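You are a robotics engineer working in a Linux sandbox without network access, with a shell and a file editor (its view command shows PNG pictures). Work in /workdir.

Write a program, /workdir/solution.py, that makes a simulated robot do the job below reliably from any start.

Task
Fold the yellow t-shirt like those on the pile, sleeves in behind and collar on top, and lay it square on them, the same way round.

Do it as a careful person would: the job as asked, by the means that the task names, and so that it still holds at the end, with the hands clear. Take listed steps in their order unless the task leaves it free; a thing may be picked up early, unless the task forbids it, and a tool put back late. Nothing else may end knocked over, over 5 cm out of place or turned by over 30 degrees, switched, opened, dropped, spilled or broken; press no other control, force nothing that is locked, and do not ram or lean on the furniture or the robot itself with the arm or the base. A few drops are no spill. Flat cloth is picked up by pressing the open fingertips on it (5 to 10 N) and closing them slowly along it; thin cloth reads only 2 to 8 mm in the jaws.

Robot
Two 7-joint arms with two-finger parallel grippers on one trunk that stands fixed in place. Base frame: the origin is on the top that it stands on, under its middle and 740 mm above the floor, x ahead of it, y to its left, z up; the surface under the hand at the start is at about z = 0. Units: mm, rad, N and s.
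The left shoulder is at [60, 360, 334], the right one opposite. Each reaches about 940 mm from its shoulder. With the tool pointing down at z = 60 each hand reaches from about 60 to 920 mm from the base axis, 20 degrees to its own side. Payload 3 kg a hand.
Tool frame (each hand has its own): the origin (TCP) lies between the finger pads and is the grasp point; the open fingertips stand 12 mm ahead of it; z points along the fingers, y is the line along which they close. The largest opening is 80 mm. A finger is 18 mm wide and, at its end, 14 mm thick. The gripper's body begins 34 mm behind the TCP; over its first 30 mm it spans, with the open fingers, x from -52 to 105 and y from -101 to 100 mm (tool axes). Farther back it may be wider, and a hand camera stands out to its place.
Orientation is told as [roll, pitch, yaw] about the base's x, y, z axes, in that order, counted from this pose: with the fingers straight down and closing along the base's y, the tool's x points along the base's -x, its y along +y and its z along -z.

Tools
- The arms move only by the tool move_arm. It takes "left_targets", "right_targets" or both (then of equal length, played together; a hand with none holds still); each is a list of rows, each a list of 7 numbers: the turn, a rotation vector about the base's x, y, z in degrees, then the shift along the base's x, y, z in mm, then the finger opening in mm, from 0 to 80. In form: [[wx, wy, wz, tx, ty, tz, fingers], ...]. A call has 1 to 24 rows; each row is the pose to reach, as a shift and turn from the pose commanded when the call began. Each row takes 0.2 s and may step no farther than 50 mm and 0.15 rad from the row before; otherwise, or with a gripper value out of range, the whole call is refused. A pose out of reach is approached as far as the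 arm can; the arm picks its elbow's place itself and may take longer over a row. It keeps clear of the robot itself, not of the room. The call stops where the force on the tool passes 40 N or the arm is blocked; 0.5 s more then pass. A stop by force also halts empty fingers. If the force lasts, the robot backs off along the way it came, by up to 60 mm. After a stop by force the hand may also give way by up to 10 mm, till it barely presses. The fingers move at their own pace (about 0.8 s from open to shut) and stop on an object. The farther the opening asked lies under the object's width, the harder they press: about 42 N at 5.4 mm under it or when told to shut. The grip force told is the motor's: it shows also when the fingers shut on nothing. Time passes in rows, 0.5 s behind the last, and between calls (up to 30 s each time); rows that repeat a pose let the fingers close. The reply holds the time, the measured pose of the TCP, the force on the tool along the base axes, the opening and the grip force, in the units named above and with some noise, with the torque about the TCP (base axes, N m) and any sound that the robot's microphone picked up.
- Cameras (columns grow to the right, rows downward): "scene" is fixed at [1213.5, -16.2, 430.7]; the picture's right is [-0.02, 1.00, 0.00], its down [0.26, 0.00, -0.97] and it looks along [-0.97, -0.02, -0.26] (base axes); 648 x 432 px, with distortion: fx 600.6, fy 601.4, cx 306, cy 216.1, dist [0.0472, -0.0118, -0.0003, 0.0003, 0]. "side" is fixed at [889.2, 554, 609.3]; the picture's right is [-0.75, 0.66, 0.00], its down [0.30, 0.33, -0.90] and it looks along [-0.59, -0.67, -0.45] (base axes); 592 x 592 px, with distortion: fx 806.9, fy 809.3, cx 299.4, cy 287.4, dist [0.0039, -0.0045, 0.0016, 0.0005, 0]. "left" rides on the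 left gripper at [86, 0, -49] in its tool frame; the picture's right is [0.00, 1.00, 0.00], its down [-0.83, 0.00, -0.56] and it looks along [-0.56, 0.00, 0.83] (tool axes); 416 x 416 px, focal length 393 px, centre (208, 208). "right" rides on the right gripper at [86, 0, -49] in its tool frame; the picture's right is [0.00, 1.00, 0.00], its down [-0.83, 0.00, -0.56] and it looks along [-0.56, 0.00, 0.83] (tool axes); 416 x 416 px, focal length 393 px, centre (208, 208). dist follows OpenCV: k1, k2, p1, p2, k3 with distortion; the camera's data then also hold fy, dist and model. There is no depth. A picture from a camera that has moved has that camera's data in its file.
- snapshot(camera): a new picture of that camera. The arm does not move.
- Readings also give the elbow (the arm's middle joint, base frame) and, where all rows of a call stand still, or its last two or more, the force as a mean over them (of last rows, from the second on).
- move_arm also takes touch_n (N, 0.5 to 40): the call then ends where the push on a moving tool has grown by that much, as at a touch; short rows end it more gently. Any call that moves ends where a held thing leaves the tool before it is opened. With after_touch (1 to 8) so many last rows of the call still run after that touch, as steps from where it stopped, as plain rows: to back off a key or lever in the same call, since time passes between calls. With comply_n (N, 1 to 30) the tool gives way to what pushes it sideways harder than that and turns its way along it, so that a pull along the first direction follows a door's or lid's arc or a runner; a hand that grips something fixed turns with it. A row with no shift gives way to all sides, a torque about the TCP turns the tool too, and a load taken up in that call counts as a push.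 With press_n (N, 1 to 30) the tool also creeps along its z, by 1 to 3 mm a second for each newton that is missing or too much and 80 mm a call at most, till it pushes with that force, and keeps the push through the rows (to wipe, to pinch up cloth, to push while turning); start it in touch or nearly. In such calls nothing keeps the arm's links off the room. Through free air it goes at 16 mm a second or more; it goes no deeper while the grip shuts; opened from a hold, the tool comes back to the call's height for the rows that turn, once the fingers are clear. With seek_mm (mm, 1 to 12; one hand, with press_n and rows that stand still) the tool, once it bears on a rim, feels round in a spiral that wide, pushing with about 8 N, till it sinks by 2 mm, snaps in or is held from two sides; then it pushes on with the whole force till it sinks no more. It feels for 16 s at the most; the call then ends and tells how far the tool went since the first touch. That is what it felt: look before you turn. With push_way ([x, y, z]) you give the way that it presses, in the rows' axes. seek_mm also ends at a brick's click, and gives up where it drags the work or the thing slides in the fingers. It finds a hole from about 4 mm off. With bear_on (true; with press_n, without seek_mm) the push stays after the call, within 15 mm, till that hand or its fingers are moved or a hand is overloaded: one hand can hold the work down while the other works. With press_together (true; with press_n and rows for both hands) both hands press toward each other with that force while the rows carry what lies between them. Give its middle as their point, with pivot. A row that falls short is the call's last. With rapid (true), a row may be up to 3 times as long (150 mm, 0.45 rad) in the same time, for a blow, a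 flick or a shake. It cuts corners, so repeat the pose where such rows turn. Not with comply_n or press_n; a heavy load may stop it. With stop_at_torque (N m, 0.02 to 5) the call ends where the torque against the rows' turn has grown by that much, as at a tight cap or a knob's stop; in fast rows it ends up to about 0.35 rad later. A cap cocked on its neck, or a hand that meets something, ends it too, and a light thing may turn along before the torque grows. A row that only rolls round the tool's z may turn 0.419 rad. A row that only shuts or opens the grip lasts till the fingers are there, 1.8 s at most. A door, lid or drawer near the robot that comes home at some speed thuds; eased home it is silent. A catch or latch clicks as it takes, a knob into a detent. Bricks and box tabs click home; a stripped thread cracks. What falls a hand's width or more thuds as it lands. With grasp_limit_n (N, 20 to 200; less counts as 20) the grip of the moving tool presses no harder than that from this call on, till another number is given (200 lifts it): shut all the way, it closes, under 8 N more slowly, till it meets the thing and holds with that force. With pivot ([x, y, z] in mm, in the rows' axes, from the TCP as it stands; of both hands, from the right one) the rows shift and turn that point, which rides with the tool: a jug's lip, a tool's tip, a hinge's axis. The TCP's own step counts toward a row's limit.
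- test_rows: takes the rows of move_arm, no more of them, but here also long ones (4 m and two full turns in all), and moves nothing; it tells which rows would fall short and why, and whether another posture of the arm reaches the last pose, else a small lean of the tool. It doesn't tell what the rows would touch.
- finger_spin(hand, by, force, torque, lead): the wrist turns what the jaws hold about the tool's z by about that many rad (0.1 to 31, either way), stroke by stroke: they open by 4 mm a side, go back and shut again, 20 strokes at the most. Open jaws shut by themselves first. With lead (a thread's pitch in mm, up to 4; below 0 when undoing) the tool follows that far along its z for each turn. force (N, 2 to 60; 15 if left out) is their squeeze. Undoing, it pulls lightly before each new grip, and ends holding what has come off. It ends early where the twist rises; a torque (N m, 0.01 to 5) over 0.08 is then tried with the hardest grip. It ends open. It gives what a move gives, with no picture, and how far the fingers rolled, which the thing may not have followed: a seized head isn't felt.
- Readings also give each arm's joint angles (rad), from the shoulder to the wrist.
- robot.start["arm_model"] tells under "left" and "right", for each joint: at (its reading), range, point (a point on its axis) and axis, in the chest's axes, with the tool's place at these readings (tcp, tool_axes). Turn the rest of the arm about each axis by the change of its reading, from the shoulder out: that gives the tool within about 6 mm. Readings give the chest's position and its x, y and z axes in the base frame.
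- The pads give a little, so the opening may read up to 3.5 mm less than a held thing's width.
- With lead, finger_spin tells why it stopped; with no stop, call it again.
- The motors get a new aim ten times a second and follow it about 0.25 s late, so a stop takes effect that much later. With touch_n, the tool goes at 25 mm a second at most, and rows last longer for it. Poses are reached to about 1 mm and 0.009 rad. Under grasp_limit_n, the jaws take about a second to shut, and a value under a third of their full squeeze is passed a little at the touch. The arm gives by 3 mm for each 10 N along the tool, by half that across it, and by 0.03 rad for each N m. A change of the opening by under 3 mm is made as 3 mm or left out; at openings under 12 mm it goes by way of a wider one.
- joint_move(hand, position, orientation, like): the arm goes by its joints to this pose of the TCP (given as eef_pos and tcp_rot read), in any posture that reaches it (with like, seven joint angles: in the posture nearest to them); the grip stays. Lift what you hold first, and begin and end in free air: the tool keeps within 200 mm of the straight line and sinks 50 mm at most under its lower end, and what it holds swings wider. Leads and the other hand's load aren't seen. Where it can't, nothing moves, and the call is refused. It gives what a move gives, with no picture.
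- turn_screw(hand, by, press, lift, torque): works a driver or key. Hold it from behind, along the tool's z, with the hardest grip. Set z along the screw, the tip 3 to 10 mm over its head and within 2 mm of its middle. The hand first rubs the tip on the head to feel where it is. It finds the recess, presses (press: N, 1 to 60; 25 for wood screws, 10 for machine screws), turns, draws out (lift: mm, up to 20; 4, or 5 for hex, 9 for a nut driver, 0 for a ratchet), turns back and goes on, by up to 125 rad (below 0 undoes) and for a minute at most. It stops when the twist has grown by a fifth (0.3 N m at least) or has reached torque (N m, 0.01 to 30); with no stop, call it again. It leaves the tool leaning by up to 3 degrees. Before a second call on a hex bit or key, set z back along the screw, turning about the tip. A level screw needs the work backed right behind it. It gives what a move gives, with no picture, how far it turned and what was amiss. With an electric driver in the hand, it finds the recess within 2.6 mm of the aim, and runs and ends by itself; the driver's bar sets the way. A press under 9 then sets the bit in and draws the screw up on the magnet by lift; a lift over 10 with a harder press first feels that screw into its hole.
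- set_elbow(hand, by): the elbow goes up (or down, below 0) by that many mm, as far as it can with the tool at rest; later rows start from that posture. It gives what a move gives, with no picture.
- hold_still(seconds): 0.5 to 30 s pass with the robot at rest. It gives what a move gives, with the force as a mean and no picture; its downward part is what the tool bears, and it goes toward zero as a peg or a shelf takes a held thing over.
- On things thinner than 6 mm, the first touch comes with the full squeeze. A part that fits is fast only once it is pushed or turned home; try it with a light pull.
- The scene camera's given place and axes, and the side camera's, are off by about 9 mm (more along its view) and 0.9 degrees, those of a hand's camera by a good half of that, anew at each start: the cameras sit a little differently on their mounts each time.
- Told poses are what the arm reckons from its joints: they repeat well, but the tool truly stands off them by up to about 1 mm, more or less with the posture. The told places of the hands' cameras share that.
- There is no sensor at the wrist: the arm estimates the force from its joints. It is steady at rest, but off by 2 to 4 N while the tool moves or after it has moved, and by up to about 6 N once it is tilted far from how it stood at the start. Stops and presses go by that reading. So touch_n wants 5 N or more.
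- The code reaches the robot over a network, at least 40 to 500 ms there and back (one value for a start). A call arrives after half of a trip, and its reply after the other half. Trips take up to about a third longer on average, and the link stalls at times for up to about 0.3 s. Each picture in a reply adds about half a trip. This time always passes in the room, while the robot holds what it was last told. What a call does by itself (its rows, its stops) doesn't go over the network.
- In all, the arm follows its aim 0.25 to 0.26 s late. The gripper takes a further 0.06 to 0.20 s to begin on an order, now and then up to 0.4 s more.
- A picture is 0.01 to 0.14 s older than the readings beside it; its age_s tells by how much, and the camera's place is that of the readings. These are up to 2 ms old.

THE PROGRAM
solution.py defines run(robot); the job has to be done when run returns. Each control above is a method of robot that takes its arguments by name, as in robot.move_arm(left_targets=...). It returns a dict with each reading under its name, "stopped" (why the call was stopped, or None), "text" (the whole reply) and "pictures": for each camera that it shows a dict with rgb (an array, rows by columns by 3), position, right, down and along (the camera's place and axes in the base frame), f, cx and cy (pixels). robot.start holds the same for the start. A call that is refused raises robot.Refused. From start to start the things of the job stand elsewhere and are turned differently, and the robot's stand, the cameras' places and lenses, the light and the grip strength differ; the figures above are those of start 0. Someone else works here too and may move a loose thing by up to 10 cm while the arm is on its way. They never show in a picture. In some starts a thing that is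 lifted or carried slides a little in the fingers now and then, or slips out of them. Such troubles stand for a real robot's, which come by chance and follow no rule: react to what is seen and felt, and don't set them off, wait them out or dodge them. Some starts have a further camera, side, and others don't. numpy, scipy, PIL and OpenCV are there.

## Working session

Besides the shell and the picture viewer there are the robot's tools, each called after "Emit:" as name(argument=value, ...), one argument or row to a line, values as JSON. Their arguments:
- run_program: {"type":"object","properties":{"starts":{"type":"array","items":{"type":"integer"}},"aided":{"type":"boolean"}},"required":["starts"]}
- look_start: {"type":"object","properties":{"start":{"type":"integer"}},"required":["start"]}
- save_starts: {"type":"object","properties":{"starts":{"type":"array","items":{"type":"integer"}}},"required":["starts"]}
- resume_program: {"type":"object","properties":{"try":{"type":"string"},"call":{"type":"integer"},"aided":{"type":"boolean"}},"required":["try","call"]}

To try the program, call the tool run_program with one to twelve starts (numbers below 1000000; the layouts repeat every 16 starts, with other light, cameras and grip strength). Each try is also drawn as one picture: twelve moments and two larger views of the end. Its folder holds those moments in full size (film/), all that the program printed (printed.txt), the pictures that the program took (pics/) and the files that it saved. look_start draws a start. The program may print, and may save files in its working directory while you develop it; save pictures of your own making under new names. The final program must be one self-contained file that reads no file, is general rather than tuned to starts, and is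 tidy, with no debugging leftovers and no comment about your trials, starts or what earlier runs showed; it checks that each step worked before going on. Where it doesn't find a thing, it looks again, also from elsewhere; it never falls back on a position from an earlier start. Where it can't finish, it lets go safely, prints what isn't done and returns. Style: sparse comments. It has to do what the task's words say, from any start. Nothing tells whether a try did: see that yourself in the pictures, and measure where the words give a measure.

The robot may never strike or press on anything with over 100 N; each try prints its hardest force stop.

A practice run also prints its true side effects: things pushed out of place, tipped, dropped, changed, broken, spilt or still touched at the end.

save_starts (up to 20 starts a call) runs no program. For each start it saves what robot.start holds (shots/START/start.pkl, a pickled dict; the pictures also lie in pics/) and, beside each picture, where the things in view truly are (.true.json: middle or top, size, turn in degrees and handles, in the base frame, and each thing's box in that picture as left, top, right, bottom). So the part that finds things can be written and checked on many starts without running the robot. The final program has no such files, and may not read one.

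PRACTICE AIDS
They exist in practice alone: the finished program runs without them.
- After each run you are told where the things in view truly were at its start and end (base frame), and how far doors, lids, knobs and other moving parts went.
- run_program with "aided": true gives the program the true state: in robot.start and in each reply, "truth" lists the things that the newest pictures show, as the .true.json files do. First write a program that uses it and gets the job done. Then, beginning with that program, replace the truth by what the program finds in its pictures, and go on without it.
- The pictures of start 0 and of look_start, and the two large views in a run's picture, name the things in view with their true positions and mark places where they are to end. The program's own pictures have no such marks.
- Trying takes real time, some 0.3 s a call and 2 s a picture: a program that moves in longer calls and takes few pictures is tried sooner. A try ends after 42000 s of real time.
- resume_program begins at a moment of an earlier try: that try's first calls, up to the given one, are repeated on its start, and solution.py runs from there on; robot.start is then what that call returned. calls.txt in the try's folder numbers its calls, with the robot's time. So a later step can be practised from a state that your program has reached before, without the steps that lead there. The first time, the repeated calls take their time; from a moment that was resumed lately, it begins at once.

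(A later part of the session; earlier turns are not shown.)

```bash
cd /workdir && cat src/f_job.py; cat dev/hook.py
```

```text
# The job

SURVEY = (("left", (440, 400), 720), ("left", (430, 0), 620), ("right", (440, -400), 720), ("right", (430, 0), 620))
TRIES = 4


class Job:
    def __init__(self, robot):
        self.robot = robot
        self.driver = Driver(robot)
        self.planner = self.driver.planner
        self.errors = {hand: np.zeros(6) for hand in HANDS}
        self.views = []

    def picture(self, hand):
        return View(self.robot.snapshot(camera=hand)["pictures"][hand], self.driver.opening(hand), self.errors[hand])

    def look(self, target, height, hand=None, rolls=(-45, -100, 20, -150)):
        """A picture from straight above the target."""
        hand = hand or HANDS[int(target[1] < 0)]
        arm, found = self.planner.arms[hand], []
        for roll in rolls:
            yaw = bearing(np.subtract(target[:2], arm.shoulder[:2])) - arm.mirror * roll
            rot = leaned(upright(yaw), yaw, CAMERA_TILT)
            tip = np.array([*target[:2], height]) - rot @ (CAMERA_PLACE - UP * TIP)
            found.append(self.planner.posture({hand: Goal(tip, rot, OPEN, (15.0, 3.0, 3.0, 10.0))}, self.driver.rest))
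            if found[-1][1] < 2:
                break
        self.driver.go_to(min(found, key=lambda item: item[1])[0], [hand])
        self.driver.set_grips({hand: OPEN})
        self.views.append(self.picture(hand))
        return self.views[-1]

    def search(self, colour, views=None):
        views = views or [self.look(target, height, hand) for hand, target, height in SURVEY]
        seen = max((view.points(opened(getattr(view, colour), 9), 10, 2) for view in views), key=len)
        return np.median(seen, axis=0) if len(seen) > 100 else None

    def find(self, colour, near, height, z):
        """A view that shows the whole of a thing, and the points of its edge."""
        for attempt in range(6):
            near = self.search(colour) if near is None else near
            if near is None:
                continue
            view = self.look(near, min(height + 40 * attempt, 700), rolls=np.roll((-45, -100, 20, -150), -attempt))
            pixels, whole = view.rim(getattr(view, colour))
            points = view.ground(pixels, z)
            if whole:
                return view, points
            near = (points.min(0) + points.max(0)) / 2 if len(points) > 60 and attempt != 2 else None
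        raise Trouble(f"the {colour} shirt is not to be seen")

    def find_pile(self, near):
        box = folded_box(*self.find("blue", near, 450, PILE_TOP - 8), PILE_TOP - 8)
        self.planner.pile = Box(box.frame, PILE_HALF, PILE_TOP)
        return box.frame

    def get_bearings(self):
        """Finds the shirt, the pile and the table's edges, and calibrates the hand cameras on the shirt."""
        self.driver.park()
        survey = [self.look(target, height, hand) for hand, target, height in SURVEY]
        near = self.search("yellow", survey)
        for _ in range(TRIES):
            shirt, misfit = find_flat(self.find("yellow", near, 600, 2)[1])
            near = shirt.at(215)
            for hand in HANDS:
                views = [self.look(near, height, hand, rolls) for height, rolls in (
                    (600, (-140, -160)), (540, (-45, -70)), (600, (50, 25)))]
                self.errors[hand][:], misfit = calibrate(views, shirt)
                if misfit > 3:
                    self.errors[hand][:] = 0
                    break
            else:
                break
        else:
            raise Trouble("the yellow shirt does not lie spread out")
        pile = self.find_pile(self.search("blue", survey))
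        top, floor = (np.vstack([view.points(getattr(view, kind), 0, 8) for view in self.views])
                      for kind in ("table", "floor"))
        floor = floor[(np.linalg.norm(pile.local(floor), axis=1) > 170) & (np.linalg.norm(floor, axis=1) > 100)]
        self.planner.table = find_table(top, floor, near)
        return shirt

    def locate(self, shape, guess):
        return match(shape, self.find("yellow", guess.at(210), 580, 4)[1], guess)

    def locate_packet(self, near, z):
        view, points = self.find("yellow", near, 420, z)
        return folded_box(view, points, z)

    def in_place(self, hands, colour, polygon, z):
        """Whether what the hands see of a thing still lies within its outline."""
        views = [self.picture(hand) for hand in hands]
        points = np.vstack([view.points(opened(getattr(view, colour), 7), z, 4) for view in views])
        points = points[outline_distance(polygon, points) < 150]
        return len(points) < 50 or (outline_distance(polygon, points) > 15).mean() < 0.03

    def best_way(self, ways, keys=key_rows, limit=60.0):
        """Cost, way and the posture to begin it from, for the way that the arms manage best."""
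        best = np.inf, None, None
        for way in ways:
            cost, above = self.planner.rehearse(keys(way), self.driver.rest, min(limit, best[0]))
            if cost < best[0]:
                best = cost, way, above
            if cost < 1:
                break
        return best

    def room(self, outline, frame):
        """How much room the cloth has to spare there."""
        points = frame.world(outline)
        bases = [np.linalg.norm(points - arm.shoulder[:2], axis=1) - 150 for arm in self.planner.arms.values()]
        return np.min([-self.planner.table.distance(points) - 20, self.planner.pile.distance(points) - 20,
                       np.linalg.norm(points, axis=1) - 90, *bases])

    def station(self, shape, here, places, tasks, spots, z, good):
        """The cheapest of the places from which the tasks can be done, as the slide that leads there."""
        outline, limit, best = along_outline(shape, 6), 80.0, None
        least = min(self.room(outline, here), 0) - 2
        for effort, place in sorted(places, key=lambda item: item[0]):
            if effort >= limit - good:
                break
            if place is not here and min(self.room(outline, here.toward(place, t)) for t in steps(12)) < least:
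                continue
            cost, slide = 0.0, (0.0, None, None)
            for ways in tasks(place):
                if cost < np.inf:
                    cost = max(cost, self.best_way(ways, limit=limit - effort)[0])
            if cost < np.inf and place is not here:
                slide = self.best_way(slides(self.planner.arms, here, place, spots(place), z), slide_keys, limit - effort)
            if max(cost, slide[0]) + effort < limit:
                limit, best = max(cost, slide[0]) + effort, (place, *slide[1:])
        if best is None:
            raise Trouble("the arms find no place to work on the shirt")
        return best

    def slide(self, rows, above, polygon, z):
        driver, hands = self.driver, list(rows[0])
        driver.go_to(above, hands)
        driver.set_grips(dict.fromkeys(hands, OPEN))
        if self.in_place(hands, "yellow", polygon, z) and driver.bear_down(rows[0], 7):
            driver.move([*rows[1:], rows[-1]], 7)
        driver.lift(hands)

    def holding(self, least):
        return all(self.driver.opening(hand) > least for hand in HANDS)

    def perform(self, ways, polygon, z):
        """Pinches the cloth, moves it and lets go. Where that fails it is put back."""
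        driver, (_, way, above) = self.driver, self.best_way(ways, limit=100.0)
        if way is None:
            return False
        nip, pile = way.nip, self.planner.pile
        driver.go_to(above, HANDS)
        driver.set_grips(dict.fromkeys(HANDS, nip.width))
        if not self.in_place(HANDS, "yellow", polygon, z):
            return False
        done = driver.bear_down(way.pinch[0], nip.press) and driver.move(way.pinch[1:], nip.press)
        done = done and self.holding(nip.least)
        if done:
            done = driver.move(way.carry) and self.holding(1.0)
            if done and way.lay:
                done = self.in_place(HANDS, "blue", pile.frame.world(CORNERS * pile.half), pile.top - 5)
            if not done:
                tip = driver.now("left").tip
                reached = np.argmin([np.linalg.norm(row["left"].tip - tip) for row in way.carry])
                driver.move([*way.carry[reached::-1], way.pinch[-1]])
        if done:
            done = driver.move(way.lay + way.release)
        else:
            driver.move(way.pinch[::-2] + way.pinch[:1])
        driver.set_grips({hand: max(driver.grip[hand], 30) for hand in HANDS})
        driver.lift(HANDS)
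        return done

    def bring(self, shape, shirt, tasks, spots, z, turns, turn_effort):
        """Slides the unfolded or half-folded shirt until the tasks can be done where it lies."""
        for attempt in range(3):
            here = shirt.moved(200)
            places = [(0.0, here)]
            for x, y, turn in itertools.product(range(-150, 151, 30), range(-150, 151, 50), turns):
                effort = 3 + 4 * attempt + np.hypot(x, y) / 35 + abs(turn) * turn_effort
                places.append((effort, Frame(here.origin + (x, y, 0), here.yaw + turn)))
            place, rows, above = self.station(shape - (200, 0), here, places, lambda place: tasks(place.moved(-200)),
                                              lambda place: spots(here.local(place.origin)), z, 2)
            if rows is None:
                break
            self.slide(rows, above, shirt.world(shape), z)
            shirt, stray = self.locate(shape, place.moved(-200))
            if stray > 30:
                raise Trouble("the shirt has rucked up")
        return shirt

    def fold_sides(self, shirt):
        def leading(way):
            return sorted(((120, 125), (120, -125), (-150, 100), (-150, -100)), key=lambda spot: -way @ spot)[:2]

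        folded = []
        shirt = self.locate(OUTLINE, shirt)[0]
        for _ in range(2 + TRIES):
            signs, shape = [sign for sign in (1, -1) if sign not in folded], folded_outline(folded)
            if not folded:
                shirt = self.bring(shape, shirt, lambda place: [side_folds(place, sign) for sign in signs], leading, 6, (0, 12, -12, 25, -25), 0.12)
            self.perform(side_folds(shirt, signs[0]), shirt.world(shape), 4)
            points = self.find("yellow", shirt.at(210), 580, 4)[1]
            (shirt, stray), folded = min(((match(folded_outline(sides), points, shirt), sides)
                                          for sides in (folded, folded + signs[:1])), key=lambda item: item[0][1])
            if stray > 30:
                break
            if len(folded) == 2:
                return shirt
        raise Trouble("the sides are not folded in")

    def fold_in_half(self, strip):
        shape = folded_outline((1, -1))
        for _ in range(TRIES):
            strip = self.bring(shape, strip, lambda place: [half_folds(place)], lambda way: ((140, 0), (-150, 0)), 9, range(-75, 76, 15), 0.04)
            self.perform(half_folds(strip), strip.world(shape), 6)
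            view, points = self.find("yellow", strip.at(150), 500, 10)
            if np.ptp(strip.local(points)[:, 0]) < 250:
                return folded_box(view, points, 10)
            strip, stray = match(shape, points, strip)
            if stray > 30:
                break
        raise Trouble("the shirt is not folded in half")

    def lay_on_pile(self, packet):
        for attempt in range(2 + TRIES):
            pile = self.find_pile(self.planner.pile.frame.origin)
            packet = self.locate_packet(packet.frame.origin, 10)
            here, length, shape = packet.frame, 2 * packet.half[0], CORNERS * packet.half
            places = [(abs(wrapped(here.yaw - pile.yaw)) / 15, here)]
            for x, y, turn in itertools.product((340, 400, 460), (-140, -70, 0, 70, 140), (0, 20, -20, 40, -40)):
                effort = 3 + 3 * attempt + abs(turn) / 15 + np.linalg.norm(pile.local((x, y))) / 200
                places.append((effort, Frame((x, y), here.yaw + wrapped(pile.yaw + turn - here.yaw))))
            place, rows, above = self.station(shape, here, places, lambda place: [carries(place, length, pile)],
                                              lambda place: ((0, 0),), 16, 4)
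            if rows:
                self.slide(rows, above, here.world(shape), 10)
                packet = packet._replace(frame=place)
            elif self.perform(carries(here, length, pile), here.world(shape), 10):
                return
        raise Trouble("the shirt is not on the pile")

    def square_up(self):
        pile = self.planner.pile
        for attempt in range(3):
            packet = self.locate_packet(pile.frame.origin, pile.top + 8)
            here, outline = packet.frame, packet.frame.world(CORNERS * packet.half)
            if attempt == 2 or np.abs(pile.frame.local(outline) - CORNERS * packet.half).max() < 8:
                break
            goal = Frame(pile.frame.origin, here.yaw + wrapped(pile.frame.yaw - here.yaw))
            _, rows, above = self.best_way(slides(self.planner.arms, here, goal, ((0, 0),), pile.top + 16), slide_keys)
            if rows:
                self.slide(rows, above, outline, pile.top + 8)

    def withdraw(self):
        self.driver.set_grips({hand: max(self.driver.grip[hand], 30) for hand in HANDS})
        self.driver.lift(HANDS)
        self.driver.park()


def run(robot):
    job = Job(robot)
    try:
        try:
            job.lay_on_pile(job.fold_in_half(job.fold_sides(job.get_bearings())))
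            job.square_up()
        finally:
            job.withdraw()
    except (Trouble, robot.Refused) as trouble:
        print("Not finished:", trouble)


# ---- development hook ----
import os, re, time, pickle, traceback, inspect
_log = open("log.txt", "a"); np.set_printoptions(suppress=True, linewidth=200)
def log(*a): print(*a, file=_log, flush=True)
STARTNO = int((re.search(r"start(\d+)", os.getcwd()) or [0, 0])[1])
def _where():
    return "/".join(f.function for f in inspect.stack()[::-1] if f.function in (
        "get_bearings", "fold_sides", "fold_in_half", "lay_on_pile", "square_up", "bring", "slide", "perform", "bear_down", "lift", "withdraw", "find_pile", "smooth", "mend"))
class Spy:
    def __init__(s, robot): s.r = robot; s.start = robot.start; s.Refused = robot.Refused; s.n = 0; s.truth = None
    def __getattr__(s, name):
        def call(**kw):
            t = time.time()
            try: l = getattr(s.r, name)(**kw)
            except s.Refused as e:
                log("REFUSED", name, _where(), str(e)[:300]); raise
            s.n += 1
            if name == "snapshot":
                s.truth = l.get("truth"); return l
            hands = [h for h in HANDS if h + "_targets" in kw or kw.get("hand") == h]
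            extra = [x for x in l["text"].split("\n") if not x.startswith(("left", "right", "chest", "time"))]
            rows = len(kw.get(hands[0] + "_targets", [])) if hands else 0
            if name != "joint_move" or l["stopped"]:
                log(f"#{s.n} {name} {rows} {kw.get('press_n', '')} {_where()} t={l['time']:.1f} ({time.time()-t:.0f}s)", "STOP " + str(l["stopped"]) if l["stopped"] else "", *extra)
                for h in hands:
                    log("      ", h[0], l[h + "_eef_pos"], np.round(np.degrees(l[h + "_tcp_rot"])), "F", l.get(h + "_mean force", l[h + "_wrist_force"]), "op", l[h + "_opening"], "q", np.round(l[h + "_joint angles"], 1))
            return l
        return call
def _wrap(cls, name, after):
    old = getattr(cls, name)
    def new(self, *a, **k):
        t = time.process_time(); r = old(self, *a, **k); after(self, a, r, time.process_time() - t); return r
    setattr(cls, name, new)
_seen = []
def _found(job, a, r, dt):
    view, points = r
    tr = job.robot.truth
    _seen.append(dict(where=_where(), colour=a[0], z=a[3], picture=dict(view.picture), error=view.error.copy(), points=points, truth=tr, call=job.robot.n,
                      pile=job.planner.pile and (job.planner.pile.frame.origin, job.planner.pile.frame.yaw)))
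    pickle.dump(_seen, open("seen.pkl", "wb"))
    log("FOUND", len(_seen) - 1, a[0], _where(), "call", job.robot.n)
_wrap(Job, "find", _found)
_wrap(Job, "station", lambda j, a, r, dt: log("STATION", np.round(a[1].origin[:2]), round(a[1].yaw), "->", np.round(r[0].origin[:2]), round(r[0].yaw), f"{dt:.0f}s"))
_wrap(Job, "in_place", lambda j, a, r, dt: r or log("NOT IN PLACE", a[1], _where()))
_wrap(Job, "perform", lambda j, a, r, dt: log("PERFORMED", r))
_wrap(Job, "locate_packet", lambda j, a, r, dt: log("PACKET", np.round(r.frame.origin[:2]), round(r.frame.yaw, 1), np.round(2 * r.half), "rel pile", np.round(j.planner.pile.frame.local(r.frame.origin)), round(wrapped(r.frame.yaw - j.planner.pile.frame.yaw), 1)))
_match = match
def match(shape, points, guess):
    r = _match(shape, points, guess)
    log("MATCH", len(shape), "off", np.round(guess.local(r[0].at(200)) - (200, 0), 1), round(wrapped(r[0].yaw - guess.yaw), 1), "stray", round(r[1], 1)); return r
_run = run
def run(robot):
    try: _run(Spy(robot))
    except Exception as e:
        log(traceback.format_exc()); print("EXC", repr(e)[:200])
```

```bash
cd /workdir && ls runs | grep 014 && cat runs/014_start1/log.txt | cut -c1-220 | head -150; cat dev/sv.py; cat dev/off.py; cat dev/p4.py
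```

```text
014_start0
014_start1
014_start10
014_start11
014_start12
014_start13
014_start15
014_start2
014_start3
014_start5
014_start6
014_start8
FOUND 0 yellow get_bearings call 13
FOUND 1 blue get_bearings/find_pile call 29
FOUND 2 yellow fold_sides call 33
MATCH 19 off [-2.1 -2.7] -0.1 stray 3.5
STATION [ 390. -105.] -14 -> [ 390. -105.] -14 0s
#36 move_arm 1  fold_sides/perform t=66.3 (1s) 
       l [258.2, 79.4, 251.4] [ -5.  -1. -14.] F [1.82, 0.66, -0.22] op 30.6 q [ 0.8 -0.6  0.2  2.9  0.2  0.8  0.6]
       r [522.2, 90.5, 251.7] [-2.  0. 17.] F [-0.37, 0.96, 0.5] op 29.5 q [ 0.8  0.4  0.   1.8 -0.   1.   0.5]
#39 move_arm 6  fold_sides/perform/bear_down t=68.9 (7s) 
       l [259.4, 78.5, 18.5] [ -3.  -0. -14.] F [2.4, -0.4, -0.8] op 30.6 q [ 0.8  0.3  0.1  2.8  0.1 -0.1  0.6]
       r [521.8, 90.5, 17.6] [-3. -0. 18.] F [0.9, -0.8, 0.7] op 29.5 q [ 0.8  0.8  0.   1.8 -0.1  0.6  0.5]
#40 move_arm 3 7 fold_sides/perform/bear_down t=70.3 (12s) 
       l [258.2, 77.9, 13.9] [ -3.  -0. -14.] F [2.8, 1.5, 6.9] op 30.6 q [ 0.8  0.3  0.1  2.8  0.1 -0.1  0.6]
       r [522.0, 90.4, 14.0] [-3. -0. 18.] F [-1.1, 0.1, 6.3] op 29.5 q [ 0.8  0.8  0.   1.8 -0.1  0.6  0.5]
#41 move_arm 3 7 fold_sides/perform/bear_down t=71.6 (14s) 
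       l [258.4, 78.1, 14.0] [ -3.   0. -14.] F [1.9, 0.2, 4.7] op 30.2 q [ 0.8  0.3  0.1  2.8  0.1 -0.1  0.6]
       r [521.9, 90.6, 14.1] [-3.  0. 17.] F [-0.3, 0.2, 7.5] op 29.5 q [ 0.8  0.8  0.   1.8 -0.1  0.6  0.5]
#42 move_arm 7 7 fold_sides/perform t=72.9 (15s) STOP stopped in row 3 (left hand): the force on the tool passed its limit at 44 N (the readings are from after the stop); the commanded pose is now the measured one stops 
       l [258.8, 75.9, 14.4] [ -3.   0. -14.] F [1.7, 0.6, 1.8] op 13.7 q [ 0.8  0.3  0.1  2.8  0.1 -0.1  0.6]
       r [523.6, 88.9, 14.7] [-3.  0. 18.] F [-0.2, 0.1, 1.5] op 13.3 q [ 0.8  0.8  0.   1.8 -0.1  0.6  0.5]
#43 move_arm 5  fold_sides/perform t=74.7 (25s)  stops so far: 1, the hardest at 44 N
       l [258.7, 78.7, 16.9] [ -3.   0. -14.] F [0.5, 0.8, -0.8] op 29.9 q [ 0.8  0.3  0.1  2.8  0.1 -0.1  0.6]
       r [521.0, 90.2, 17.2] [-3.  0. 18.] F [0.5, 0.0, 0.3] op 30.6 q [ 0.8  0.8  0.   1.8 -0.1  0.6  0.6]
#44 move_arm 6  fold_sides/perform/lift t=76.6 (10s)  stops so far: 1, the hardest at 44 N
       l [257.9, 79.7, 251.6] [ -4.  -1. -14.] F [1.3, -0.1, -0.6] op 29.9 q [ 0.8 -0.6  0.1  2.9  0.2  0.8  0.6]
       r [521.3, 90.3, 251.9] [-2.  0. 18.] F [0.8, 0.9, 0.0] op 30.6 q [ 0.7  0.4  0.   1.8 -0.1  1.   0.5]
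PERFORMED False
#47 move_arm 1  fold_sides t=82.9 (1s)  stops so far: 1, the hardest at 44 N
       r [405.9, -64.4, 491.2] [-0. 34. 82.] F [0.39, 1.09, 1.23] op 79.9 q [ 0.7 -0.   0.1  1.7 -0.3  2.  -0.6]
FOUND 3 yellow fold_sides call 50
MATCH 19 off [-1.7  4.5] 0.5 stray 12.9
MATCH 15 off [-0.2 38.3] 0.9 stray 101.4
STATION [ 390. -100.] -14 -> [ 390. -100.] -14 0s
#53 move_arm 1  fold_sides/perform t=93.6 (1s)  stops so far: 1, the hardest at 44 N
       l [256.7, 82.4, 251.9] [ -4.  -1. -13.] F [1.46, 0.13, -1.41] op 29.9 q [ 0.8 -0.6  0.2  2.9  0.2  0.8  0.6]
       r [519.3, 96.2, 251.9] [-2.  0. 18.] F [-0.03, 1.37, -0.01] op 30.2 q [ 0.8  0.4  0.   1.8 -0.   1.   0.5]
#56 move_arm 6  fold_sides/perform/bear_down t=96.4 (7s)  stops so far: 1, the hardest at 44 N
       l [256.5, 82.6, 18.2] [ -3.   0. -14.] F [1.5, 0.9, -0.2] op 29.9 q [ 0.8  0.3  0.2  2.9  0.2 -0.1  0.5]
       r [519.8, 96.1, 17.7] [-3.  0. 18.] F [0.2, 0.8, 0.3] op 30.2 q [ 0.8  0.8  0.   1.8 -0.1  0.6  0.5]
#57 move_arm 3 7 fold_sides/perform/bear_down t=97.7 (19s)  stops so far: 1, the hardest at 44 N
       l [256.1, 82.4, 13.8] [ -3.   0. -14.] F [-0.2, 2.2, 5.5] op 29.9 q [ 0.8  0.3  0.2  2.8  0.2 -0.1  0.5]
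       r [520.6, 96.9, 14.0] [-3.  0. 18.] F [-1.3, -1.1, 6.9] op 29.9 q [ 0.8  0.8  0.   1.8 -0.1  0.6  0.5]
#58 move_arm 3 7 fold_sides/perform/bear_down t=99.2 (20s)  stops so far: 1, the hardest at 44 N
       l [256.2, 82.3, 13.8] [ -3.   0. -13.] F [-0.6, 2.9, 8.0] op 29.9 q [ 0.8  0.3  0.2  2.8  0.2 -0.1  0.5]
       r [520.6, 96.9, 13.9] [-3. -0. 18.] F [0.2, -1.1, 8.2] op 29.9 q [ 0.8  0.8  0.   1.8 -0.1  0.6  0.5]
#59 move_arm 7 7 fold_sides/perform t=101.4 (36s)  stops so far: 1, the hardest at 44 N
       l [254.8, 70.0, 14.2] [ -3.   0. -14.] F [0.8, 1.4, 2.8] op 2.9 q [ 0.8  0.3  0.2  2.8  0.2 -0.1  0.5]
       r [522.7, 85.4, 14.5] [-3. -0. 19.] F [-1.0, 2.3, 7.0] op 3.2 q [ 0.8  0.8 -0.   1.8 -0.1  0.6  0.5]
#60 move_arm 12  fold_sides/perform t=104.6 (53s)  stops so far: 1, the hardest at 44 N
       l [232.8, -15.9, 29.0] [ 10.   0. -13.] F [2.3, 1.9, 0.1] op 2.5 q [ 1.3  0.4 -0.2  2.6 -0.1  0.4  1.1]
       r [464.5, -152.8, 26.3] [ 15.  -1. -46.] F [-1.0, 0.8, -0.1] op 2.9 q [ 0.2  0.5  0.4  2.6  0.7 -0.2  0.6]
#61 move_arm 7  fold_sides/perform t=106.8 (32s)  stops so far: 1, the hardest at 44 N
       l [217.9, -76.1, 40.2] [  0.  -0. -14.] F [0.6, 1.3, -1.8] op 29.5 q [ 1.2  0.4 -0.   2.5  0.   0.3  1. ]
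       r [420.2, -196.1, 39.6] [ -0.   1. -45.] F [0.4, 1.2, -0.4] op 29.9 q [ 0.8  0.3 -0.3  2.7  0.5  0.2  0.8]
#62 move_arm 6  fold_sides/perform/lift t=108.8 (3s)  stops so far: 1, the hardest at 44 N
       l [217.7, -76.2, 252.5] [ -0.  -1. -14.] F [1.3, 0.4, -0.6] op 29.5 q [ 1.2 -0.1  0.   2.5 -0.   0.8  1. ]
       r [420.0, -197.2, 252.1] [  1.   1. -45.] F [0.0, 1.8, 0.6] op 29.9 q [ 0.8 -0.4 -0.4  2.7 -0.1  0.8  1.3]
PERFORMED True
#65 move_arm 1  fold_sides t=117.3 (1s)  stops so far: 1, the hardest at 44 N
       r [405.0, -58.9, 490.6] [-0. 34. 82.] F [1.4, -0.53, 0.53] op 79.9 q [ 1.   0.  -0.1  1.6 -0.3  2.  -0.6]
FOUND 4 yellow fold_sides call 66
MATCH 19 off [-1.1  0.1] 0.3 stray 84.6
MATCH 15 off [-0.5  0.6] -0.1 stray 10.2
#69 move_arm 1  fold_sides/perform t=126.3 (1s)  stops so far: 1, the hardest at 44 N
       l [188.8, -198.6, 251.9] [  3.  -4. 168.] F [1.44, 1.97, -0.34] op 29.5 q [ 1.2  0.2  0.1  2.1  0.1  0.9 -2.1]
       r [415.3, -334.4, 252.3] [ -8.  -6. 135.] F [-0.09, 0.97, 0.01] op 29.5 q [-0.  -0.5  0.   2.8  0.3  0.8 -2.5]
#72 move_arm 6  fold_sides/perform/bear_down t=128.9 (5s)  stops so far: 1, the hardest at 44 N
       l [187.7, -199.2, 18.5] [ -3.   0. 166.] F [1.3, -0.4, 0.0] op 29.5 q [ 1.3  0.6  0.   2.1 -0.1  0.5 -2. ]
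       r [414.3, -333.1, 18.1] [ -2.   0. 135.] F [-1.1, 1.1, 0.5] op 29.5 q [ 0.   0.3  0.1  2.8  0.1 -0.  -2.4]
#73 move_arm 3 7 fold_sides/perform/bear_down t=130.2 (16s)  stops so far: 1, the hardest at 44 N
       l [187.4, -199.9, 13.7] [ -3.  -0. 166.] F [0.02, 2.84, 7.18] op 28.8 q [ 1.3  0.6  0.   2.  -0.1  0.5 -2. ]
       r [415.4, -332.9, 14.1] [ -2.   0. 134.] F [-0.46, 0.58, 4.39] op 29.5 q [ 0.   0.3  0.1  2.8  0.1 -0.  -2.3]
#74 move_arm 3 7 fold_sides/perform/bear_down t=131.6 (21s)  stops so far: 1, the hardest at 44 N
       l [187.4, -199.7, 13.6] [ -3.   0. 167.] F [1.5, -0.6, 6.8] op 29.5 q [ 1.3  0.6  0.   2.1 -0.1  0.5 -2. ]
       r [415.4, -332.9, 14.2] [ -1.   0. 135.] F [-1.3, 1.1, 6.9] op 29.5 q [ 0.1  0.3  0.   2.8  0.1 -0.  -2.3]
#75 move_arm 7 7 fold_sides/perform t=133.7 (36s)  stops so far: 1, the hardest at 44 N
       l [191.1, -188.3, 14.3] [ -3.   0. 166.] F [0.8, -1.0, 6.2] op 1.8 q [ 1.3  0.6  0.   2.1 -0.1  0.5 -2. ]
       r [423.6, -323.5, 14.7] [ -0.  -0. 135.] F [-2.5, 1.1, 10.7] op 2.2 q [ 0.1  0.3  0.   2.8  0.1  0.  -2.3]
#76 move_arm 12  fold_sides/perform t=137.0 (52s)  stops so far: 1, the hardest at 44 N
       l [211.4, -100.3, 26.3] [  9.   0. 166.] F [1.2, 0.3, 0.2] op 1.8 q [ 1.   0.5  0.2  2.5 -0.   0.1 -2.2]
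       r [479.6, -86.1, 26.4] [  20.   -0. -162.] F [0.2, 1.7, 1.2] op 2.2 q [ 0.5  0.5  0.1  2.2 -0.7  0.6 -2.2]
#77 move_arm 7  fold_sides/perform t=139.2 (31s)  stops so far: 1, the hardest at 44 N
       l [226.2, -40.4, 40.5] [  0.   1. 166.] F [0.9, 2.6, 0.6] op 30.2 q [ 1.1  0.3  0.   2.6 -0.1  0.2 -2.1]
       r [460.8, -28.0, 40.8] [  -0.   -0. -162.] F [-0.3, 0.3, 0.2] op 29.9 q [ 0.3  0.5  0.4  2.3 -0.4  0.4 -2.5]
#78 move_arm 6  fold_sides/perform/lift t=141.2 (8s)  stops so far: 1, the hardest at 44 N
       l [224.7, -39.3, 251.8] [  2.   5. 167.] F [2.0, 0.7, -0.5] op 30.2 q [ 1.2 -0.3  0.   2.6 -0.1  0.7 -2.1]
       r [461.0, -28.0, 252.3] [  -3.   -3. -162.] F [0.3, 0.8, -1.2] op 29.9 q [ 0.1  0.   0.6  2.2  0.1  0.9 -2.8]
PERFORMED True
#81 move_arm 1  fold_sides t=150.1 (1s)  stops so far: 1, the hardest at 44 N
       r [405.1, -58.2, 490.7] [ 0. 34. 82.] F [0.27, 0.98, 0.78] op 79.9 q [ 0.2  0.   0.7  1.6 -0.3  2.  -0.6]
FOUND 5 yellow fold_sides call 82
MATCH 15 off [-2.6 -1.7] -0.6 stray 86.3
MATCH 11 off [-2.5 -0.2] -0.1 stray 14.7
STATION [387. -99.] -14 -> [387. -99.] -14 2s
#85 move_arm 1  fold_in_half/perform t=160.1 (1s)  stops so far: 1, the hardest at 44 N
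       l [576.3, -70.3, 252.1] [  -2.   -6. -104.] F [2.18, 0.34, 0.5] op 38.2 q [ 0.2  0.5  0.6  1.7 -0.2  1.  -1. ]
       r [541.7, -212.2, 252.1] [ 3. -6. 76.] F [0.21, 1.25, 0.16] op 38.5 q [-0.5 -0.   0.8  2.3  0.2  0.8 -1.2]
#88 move_arm 8  fold_in_half/perform/bear_down t=163.1 (5s)  stops so far: 1, the hardest at 44 N
       l [576.1, -69.9, 21.2] [  -1.   -3. -105.] F [1.1, 1.6, 0.2] op 38.2 q [ 0.3  0.9  0.4  1.7 -0.4  0.7 -0.9]
       r [542.0, -212.5, 20.4] [ 3. -6. 76.] F [-1.3, 1.0, 0.1] op 38.5 q [-0.3  0.6  0.5  2.3 -0.4  0.3 -0.8]
#89 move_arm 3 8 fold_in_half/perform/bear_down t=164.4 (19s)  stops so far: 1, the hardest at 44 N
       l [575.8, -71.2, 16.0] [  -1.   -3. -105.] F [1.7, 1.4, 6.1] op 38.2 q [ 0.3  0.9  0.4  1.7 -0.4  0.7 -0.9]
       r [541.0, -211.1, 15.0] [ 3. -6. 76.] F [-0.7, -0.4, 6.2] op 38.5 q [-0.2  0.6  0.4  2.3 -0.4  0.3 -0.8]
#90 move_arm 3 8 fold_in_half/perform/bear_down t=165.8 (16s)  stops so far: 1, the hardest at 44 N
       l [576.1, -71.0, 16.0] [  -1.   -3. -105.] F [0.75, 1.5, 7.0] op 38.5 q [ 0.3  0.9  0.4  1.7 -0.5  0.7 -0.9]
       r [541.5, -211.6, 14.9] [ 3. -6. 76.] F [-3.11, 0.78, 8.93] op 38.9 q [-0.2  0.6  0.4  2.3 -0.4  0.3 -0.8]
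#91 move_arm 9 8 fold_in_half/perform t=168.3 (27s)  stops so far: 1, the hardest at 44 N
       l [562.1, -67.5, 15.2] [  -5.   -5. -104.] F [3.9, -0.2, 7.7] op 5.4 q [ 0.3  0.9  0.5  1.7 -0.4  0.7 -0.9]
       r [527.2, -208.8, 15.5] [ 6. -6. 76.] F [-0.8, -0.8, 6.7] op 3.2 q [-0.3  0.6  0.5  2.3 -0.4  0.3 -0.8]
#92 move_arm 20  fold_in_half/perform t=173.4 (50s)  stops so far: 1, the hardest at 44 N
       l [249.1, 11.4, 31.9] [  16.   -3. -103.] F [1.2, 1.1, 1.0] op 3.2 q [ 0.8  0.4  0.1  2.6 -1.7  0.2  0.8]
       r [214.4, -129.3, 32.9] [-19.   7.  71.] F [-0.3, 1.0, 1.6] op 3.2 q [-0.8 -0.4  2.2  3.   0.4  0.1 -0.2]
#93 move_arm 7  fold_in_half/perform t=175.7 (21s)  stops so far: 1, the hardest at 44 N
       l [189.7, 26.5, 47.2] [   2.  -10. -104.] F [1.9, 1.8, -0.2] op 30.2 q [ 0.8  0.3  0.1  2.7 -1.5 -0.1  0.6]
       r [158.2, -113.9, 46.7] [ 5.  9. 78.] F [0.1, 1.8, -0.1] op 30.2 q [-1.1 -0.1  2.4  3.   0.6  0.3 -0.6]
#94 move_arm 6  fold_in_half/perform/lift t=177.9 (1s)  stops so far: 1, the hardest at 44 N
       l [186.8, 31.6, 249.4] [  23.  -32. -109.] F [2.4, 0.9, -1.3] op 30.2 q [ 1.  -0.5 -0.2  2.9 -1.9 -0.2  1. ]
       r [159.1, -113.6, 252.3] [ 5.  9. 78.] F [1.0, 1.9, -0.1] op 30.2 q [-1.4  0.9  2.5  2.9 -0.4  1.2  0.2]
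PERFORMED True
#97 move_arm 1  fold_in_half t=187.8 (1s)  stops so far: 1, the hardest at 44 N
       r [338.6, -43.4, 411.1] [ 0. 34. 89.] F [0.08, 0.16, 0.48] op 79.6 q [ 1.  -0.1  0.   2.  -0.3  1.8 -0.5]
FOUND 6 yellow fold_in_half call 98
FOUND 7 blue lay_on_pile/find_pile call 100
FOUND 8 yellow lay_on_pile call 102
PACKET [285. -70.] 168.2 [193. 185.] rel pile [  7. 380.] 168.2
STATION [285. -70.] 168 -> [ 340. -140.] 0 1s
#105 move_arm 1  lay_on_pile/slide t=202.2 (1s)  stops so far: 1, the hardest at 44 N
       l [285.2, -70.2, 252.2] [ -1.  -0. -22.] F [2.42, 0.89, -1.05] op 79.6 q [ 1.  -0.1  0.1  2.4  0.   0.8  0.7]
#107 move_arm 6  lay_on_pile/slide/bear_down t=204.5 (6s)  stops so far: 1, the hardest at 44 N
       l [285.5, -70.5, 28.3] [  0.   0. -23.] F [0.3, 0.7, 0.7] op 79.6 q [ 1.1  0.5  0.   2.4 -0.   0.3  0.7]
#108 move_arm 3 7 lay_on_pile/slide/bear_down t=205.8 (16s)  stops so far: 1, the hardest at 44 N
       l [285.4, -70.8, 23.8] [ -1.  -0. -23.] F [1.1, 2.0, 5.7] op 79.6 q [ 1.   0.5  0.   2.4 -0.   0.3  0.7]
#109 move_arm 3 7 lay_on_pile/slide/bear_down t=207.1 (17s)  stops so far: 1, the hardest at 44 N
       l [285.4, -70.6, 23.5] [ -0.   0. -22.] F [3.6, 1.2, 6.1] op 79.6 q [ 1.1  0.5  0.   2.4 -0.   0.3  0.7]
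#110 move_arm 24 7 lay_on_pile/slide t=212.7 (74s)  stops so far: 1, the hardest at 44 N
       l [337.2, -136.6, 23.2] [  0.   0. 176.] F [0.0, 1.9, 7.6] op 79.6 q [ 0.5  0.7  0.6  2.1 -0.7  0.5 -1.7]
#111 move_arm 2 7 lay_on_pile/slide t=213.8 (13s)  stops so far: 1, the hardest at 44 N
       l [340.0, -140.2, 23.0] [  0.   0. 169.] F [-1.8, 3.6, 6.1] op 79.6 q [ 0.4  0.7  0.6  2.  -0.8  0.6 -1.8]
#112 move_arm 6  lay_on_pile/slide/lift t=215.7 (11s)  stops so far: 1, the hardest at 44 N
       l [340.1, -139.8, 249.3] [  0.   1. 169.] F [0.8, 0.4, -1.3] op 79.6 q [ 0.1  0.3  1.   2.1 -0.3  0.9 -2.1]
FOUND 9 blue lay_on_pile/find_pile call 115
FOUND 10 yellow lay_on_pile call 117
PACKET [ 349. -139.] 15.1 [193. 187.] rel pile [ 71. 311.] 15.0
STATION [ 349. -139.] 15 -> [ 349. -139.] 15 0s
#120 move_arm 1  lay_on_pile/perform t=230.4 (1s)  stops so far: 1, the hardest at 44 N
       l [410.2, -46.6, 251.5] [ -7.  -6. -75.] F [2.56, 1.23, -0.11] op 61.6 q [ 0.6  0.   0.3  2.2  0.2  0.8 -0.6]
       r [448.1, -188.2, 251.8] [  6.  -6. 105.] F [-0.28, 0.87, 0.28] op 61.6 q [ 0.4 -0.2 -0.   2.5  0.1  0.9 -1.6]
#123 move_arm 6  lay_on_pile/perform/bear_down t=233.1 (3s)  stops so far: 1, the hardest at 44 N
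       l [409.3, -47.2, 28.3] [ -7.  -6. -75.] F [1.7, -0.2, 0.8] op 61.6 q [ 0.6  0.5  0.2  2.3  0.2  0.3 -0.7]
       r [447.7, -188.6, 27.4] [  7.  -6. 105.] F [0.1, 1.3, 0.8] op 61.6 q [ 0.4  0.4  0.   2.5  0.3  0.4 -1.7]
# usage: sv.py RUN starts [filter] : ortho montage of what the program saw
import pickle,sys,glob
exec("".join(open(f).read() for f in sorted(glob.glob('/workdir/src/[a-e]*.py'))))
def ortho(e,c,yaw,half,s):
    p=e['picture']; err=e['error']
    ax=np.array([p['right'],p['down'],p['along']]); R=Rotation.from_rotvec(err[:3]).as_matrix()@ax; o=np.array(p['position'])+err[3:]@ax
    g=np.arange(half,-half,-s); U,V=np.meshgrid(g,g,indexing='ij'); F=Frame(c,yaw)
    P=np.dstack([F.world(np.dstack([U,V])),np.full(U.shape,e['z'])]); d=(P-o)@R.T
    uv=(d[...,:2]/d[...,2:]*p['f']+(p['cx'],p['cy'])-0.5).astype(np.float32)
    return cv2.remap(p['rgb'],uv[...,0],uv[...,1],cv2.INTER_CUBIC)[...,::-1].copy(),F
if __name__=="__main__":
    run=sys.argv[1]; rows=[]; H=int(sys.argv[4]) if len(sys.argv)>4 else 300
    for st in sys.argv[2].split(','):
        S=pickle.load(open(f'/workdir/runs/{run}_start{st}/seen.pkl','rb'))
        S=[(i,e) for i,e in enumerate(S) if e['colour']=='yellow' and 'get_b' not in e['where'] and (len(sys.argv)<4 or any(k in e['where'] for k in sys.argv[3].split(',')))][:1900//H]
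        ims=[]
        for i,e in S:
            b=cv2.minAreaRect(e['points'].astype(np.float32)); half=max(b[1])/2+25
            im,F=ortho(e,b[0],b[2],half,2*half/H); im=cv2.resize(im,(H,H))
            cv2.putText(im,f"{st}:{i} {e['where'][-14:]} {b[1][0]:.0f}x{b[1][1]:.0f}",(3,14),0,.42,(255,0,255),1); ims.append(im)
        if ims: rows.append(np.hstack(ims))
    W=max(r.shape[1] for r in rows)
    cv2.imwrite('/workdir/view/a.png',np.vstack([np.pad(r,((0,0),(0,W-r.shape[1]),(0,0))) for r in rows]))
import pickle,sys,time,glob
exec("".join(open(f).read() for f in sorted(glob.glob('/workdir/src/*.py'))))
L=pickle.load(open('/workdir/data/layouts.pkl','rb'))
class FakeRobot:
    def __init__(s,n): s.start=pickle.load(open(f'/workdir/shots/{n}/start.pkl','rb'))
def load(n):
    d=Driver(FakeRobot(n)); (to,ty,th),(fo,fy),(po,py)=L[n]
    d.planner.table=Box(Frame(to,ty),th,0); d.planner.pile=Box(Frame(po,py),np.array([100,90.]),41.)
    return d,Frame(fo,fy),Frame(po,py)
def best(d,ways,limit=60):
    b=(np.inf,None)
    for i,w in enumerate(ways):
        c,q=d.planner.rehearse(key_rows(w),d.rest,limit)
        if c<limit: limit,b=c,(round(float(c),1),i)
    return b
def explain(d,rows,sw=(0,0),first=None):
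    P=d.planner
    q,c=P.posture(rows[0],d.rest,dict(zip(HANDS,sw))) if first is None else (first,0)
    for i,row in enumerate(rows):
        if i or first is not None: q,c=P.solve(row,q)
        s=f"{i:2d} c{c:6.1f}"
        B={h:P.arms[h].pose(q[h][None]) for h in HANDS}
        for h in row:
            tip,rot,b=B[h]
            cr=P.crowding(h,b,B[other(h)][2])[0]
            s+=f" |{h[0]} {np.round(row[h].tip).astype(int)} e{np.linalg.norm(tip[0]-row[h].tip):3.0f} r{np.round(Rotation.from_matrix(row[h].rot.T@rot[0]).as_rotvec(degrees=True)).astype(int)} q{np.round(q[h],1)} sw{P.arms[h].swivel(b)[0]:.0f} cr{(cr**2).sum():.1f}@{cr.argmax()}"
        print(s)
np.set_printoptions(linewidth=250,suppress=True)
exec(open('/workdir/dev/off.py').read())
from multiprocessing import Pool
class Stop(Exception): pass
def f(n):
    d,F,P=load(n); j=Job(d.robot); j.planner.table,j.planner.pile=d.planner.table,d.planner.pile
    out=[f"{n}: ({F.at(200)[0]:.0f},{F.at(200)[1]:.0f}) {F.yaw:.0f}"]; t=[time.process_time()]
    st=j.station
    def station(shape,here,places,tasks,spots,z,good):
        r=st(shape,here,places,tasks,spots,z,good); pl=r[0]
        out.append(f"[{'stay' if r[1] is None else (np.round((pl.origin-here.origin)[:2]),round(pl.yaw-here.yaw),''.join(h[0] for h in r[1][0]))} c{[round(float(j.best_way(w,limit=100)[0]),1) for w in tasks(pl)]} {time.process_time()-t[0]:.0f}s]"); t[0]=time.process_time()
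        j.goal=pl
        return r
    j.station=station; j.slide=lambda *a:None; j.locate=lambda shape,g:(g,0)
    try:
        def leading(way): return sorted(((120, 125), (120, -125), (-150, 100), (-150, -100)), key=lambda spot: -way @ spot)[:2]
        F=j.bring(OUTLINE,F,lambda p:[side_folds(p,s) for s in (1,-1)],leading,6,(0, 12, -12, 25, -25), 0.12)
        F=j.bring(folded_outline((1,-1)),F,lambda p:[half_folds(p)],lambda way: ((140, 0), (-150, 0)), 9, range(-75, 76, 15), 0.04)
        j.goal=Frame(F.at(102),F.yaw+180)
        j.find_pile=lambda near:P; j.locate_packet=lambda near,z:Box(j.goal,np.array([102,90.]),10); j.perform=lambda *a:True
        j.lay_on_pile(j.locate_packet(0,0))
        out.append(f"end {np.round(j.goal.origin[:2])} {wrapped(j.goal.yaw):.0f}")
    except Trouble as e: out.append(str(e))
    print(*out,flush=True)
with Pool(2) as p: p.map(f,[int(a) for a in sys.argv[1:]] or range(16),1)
```

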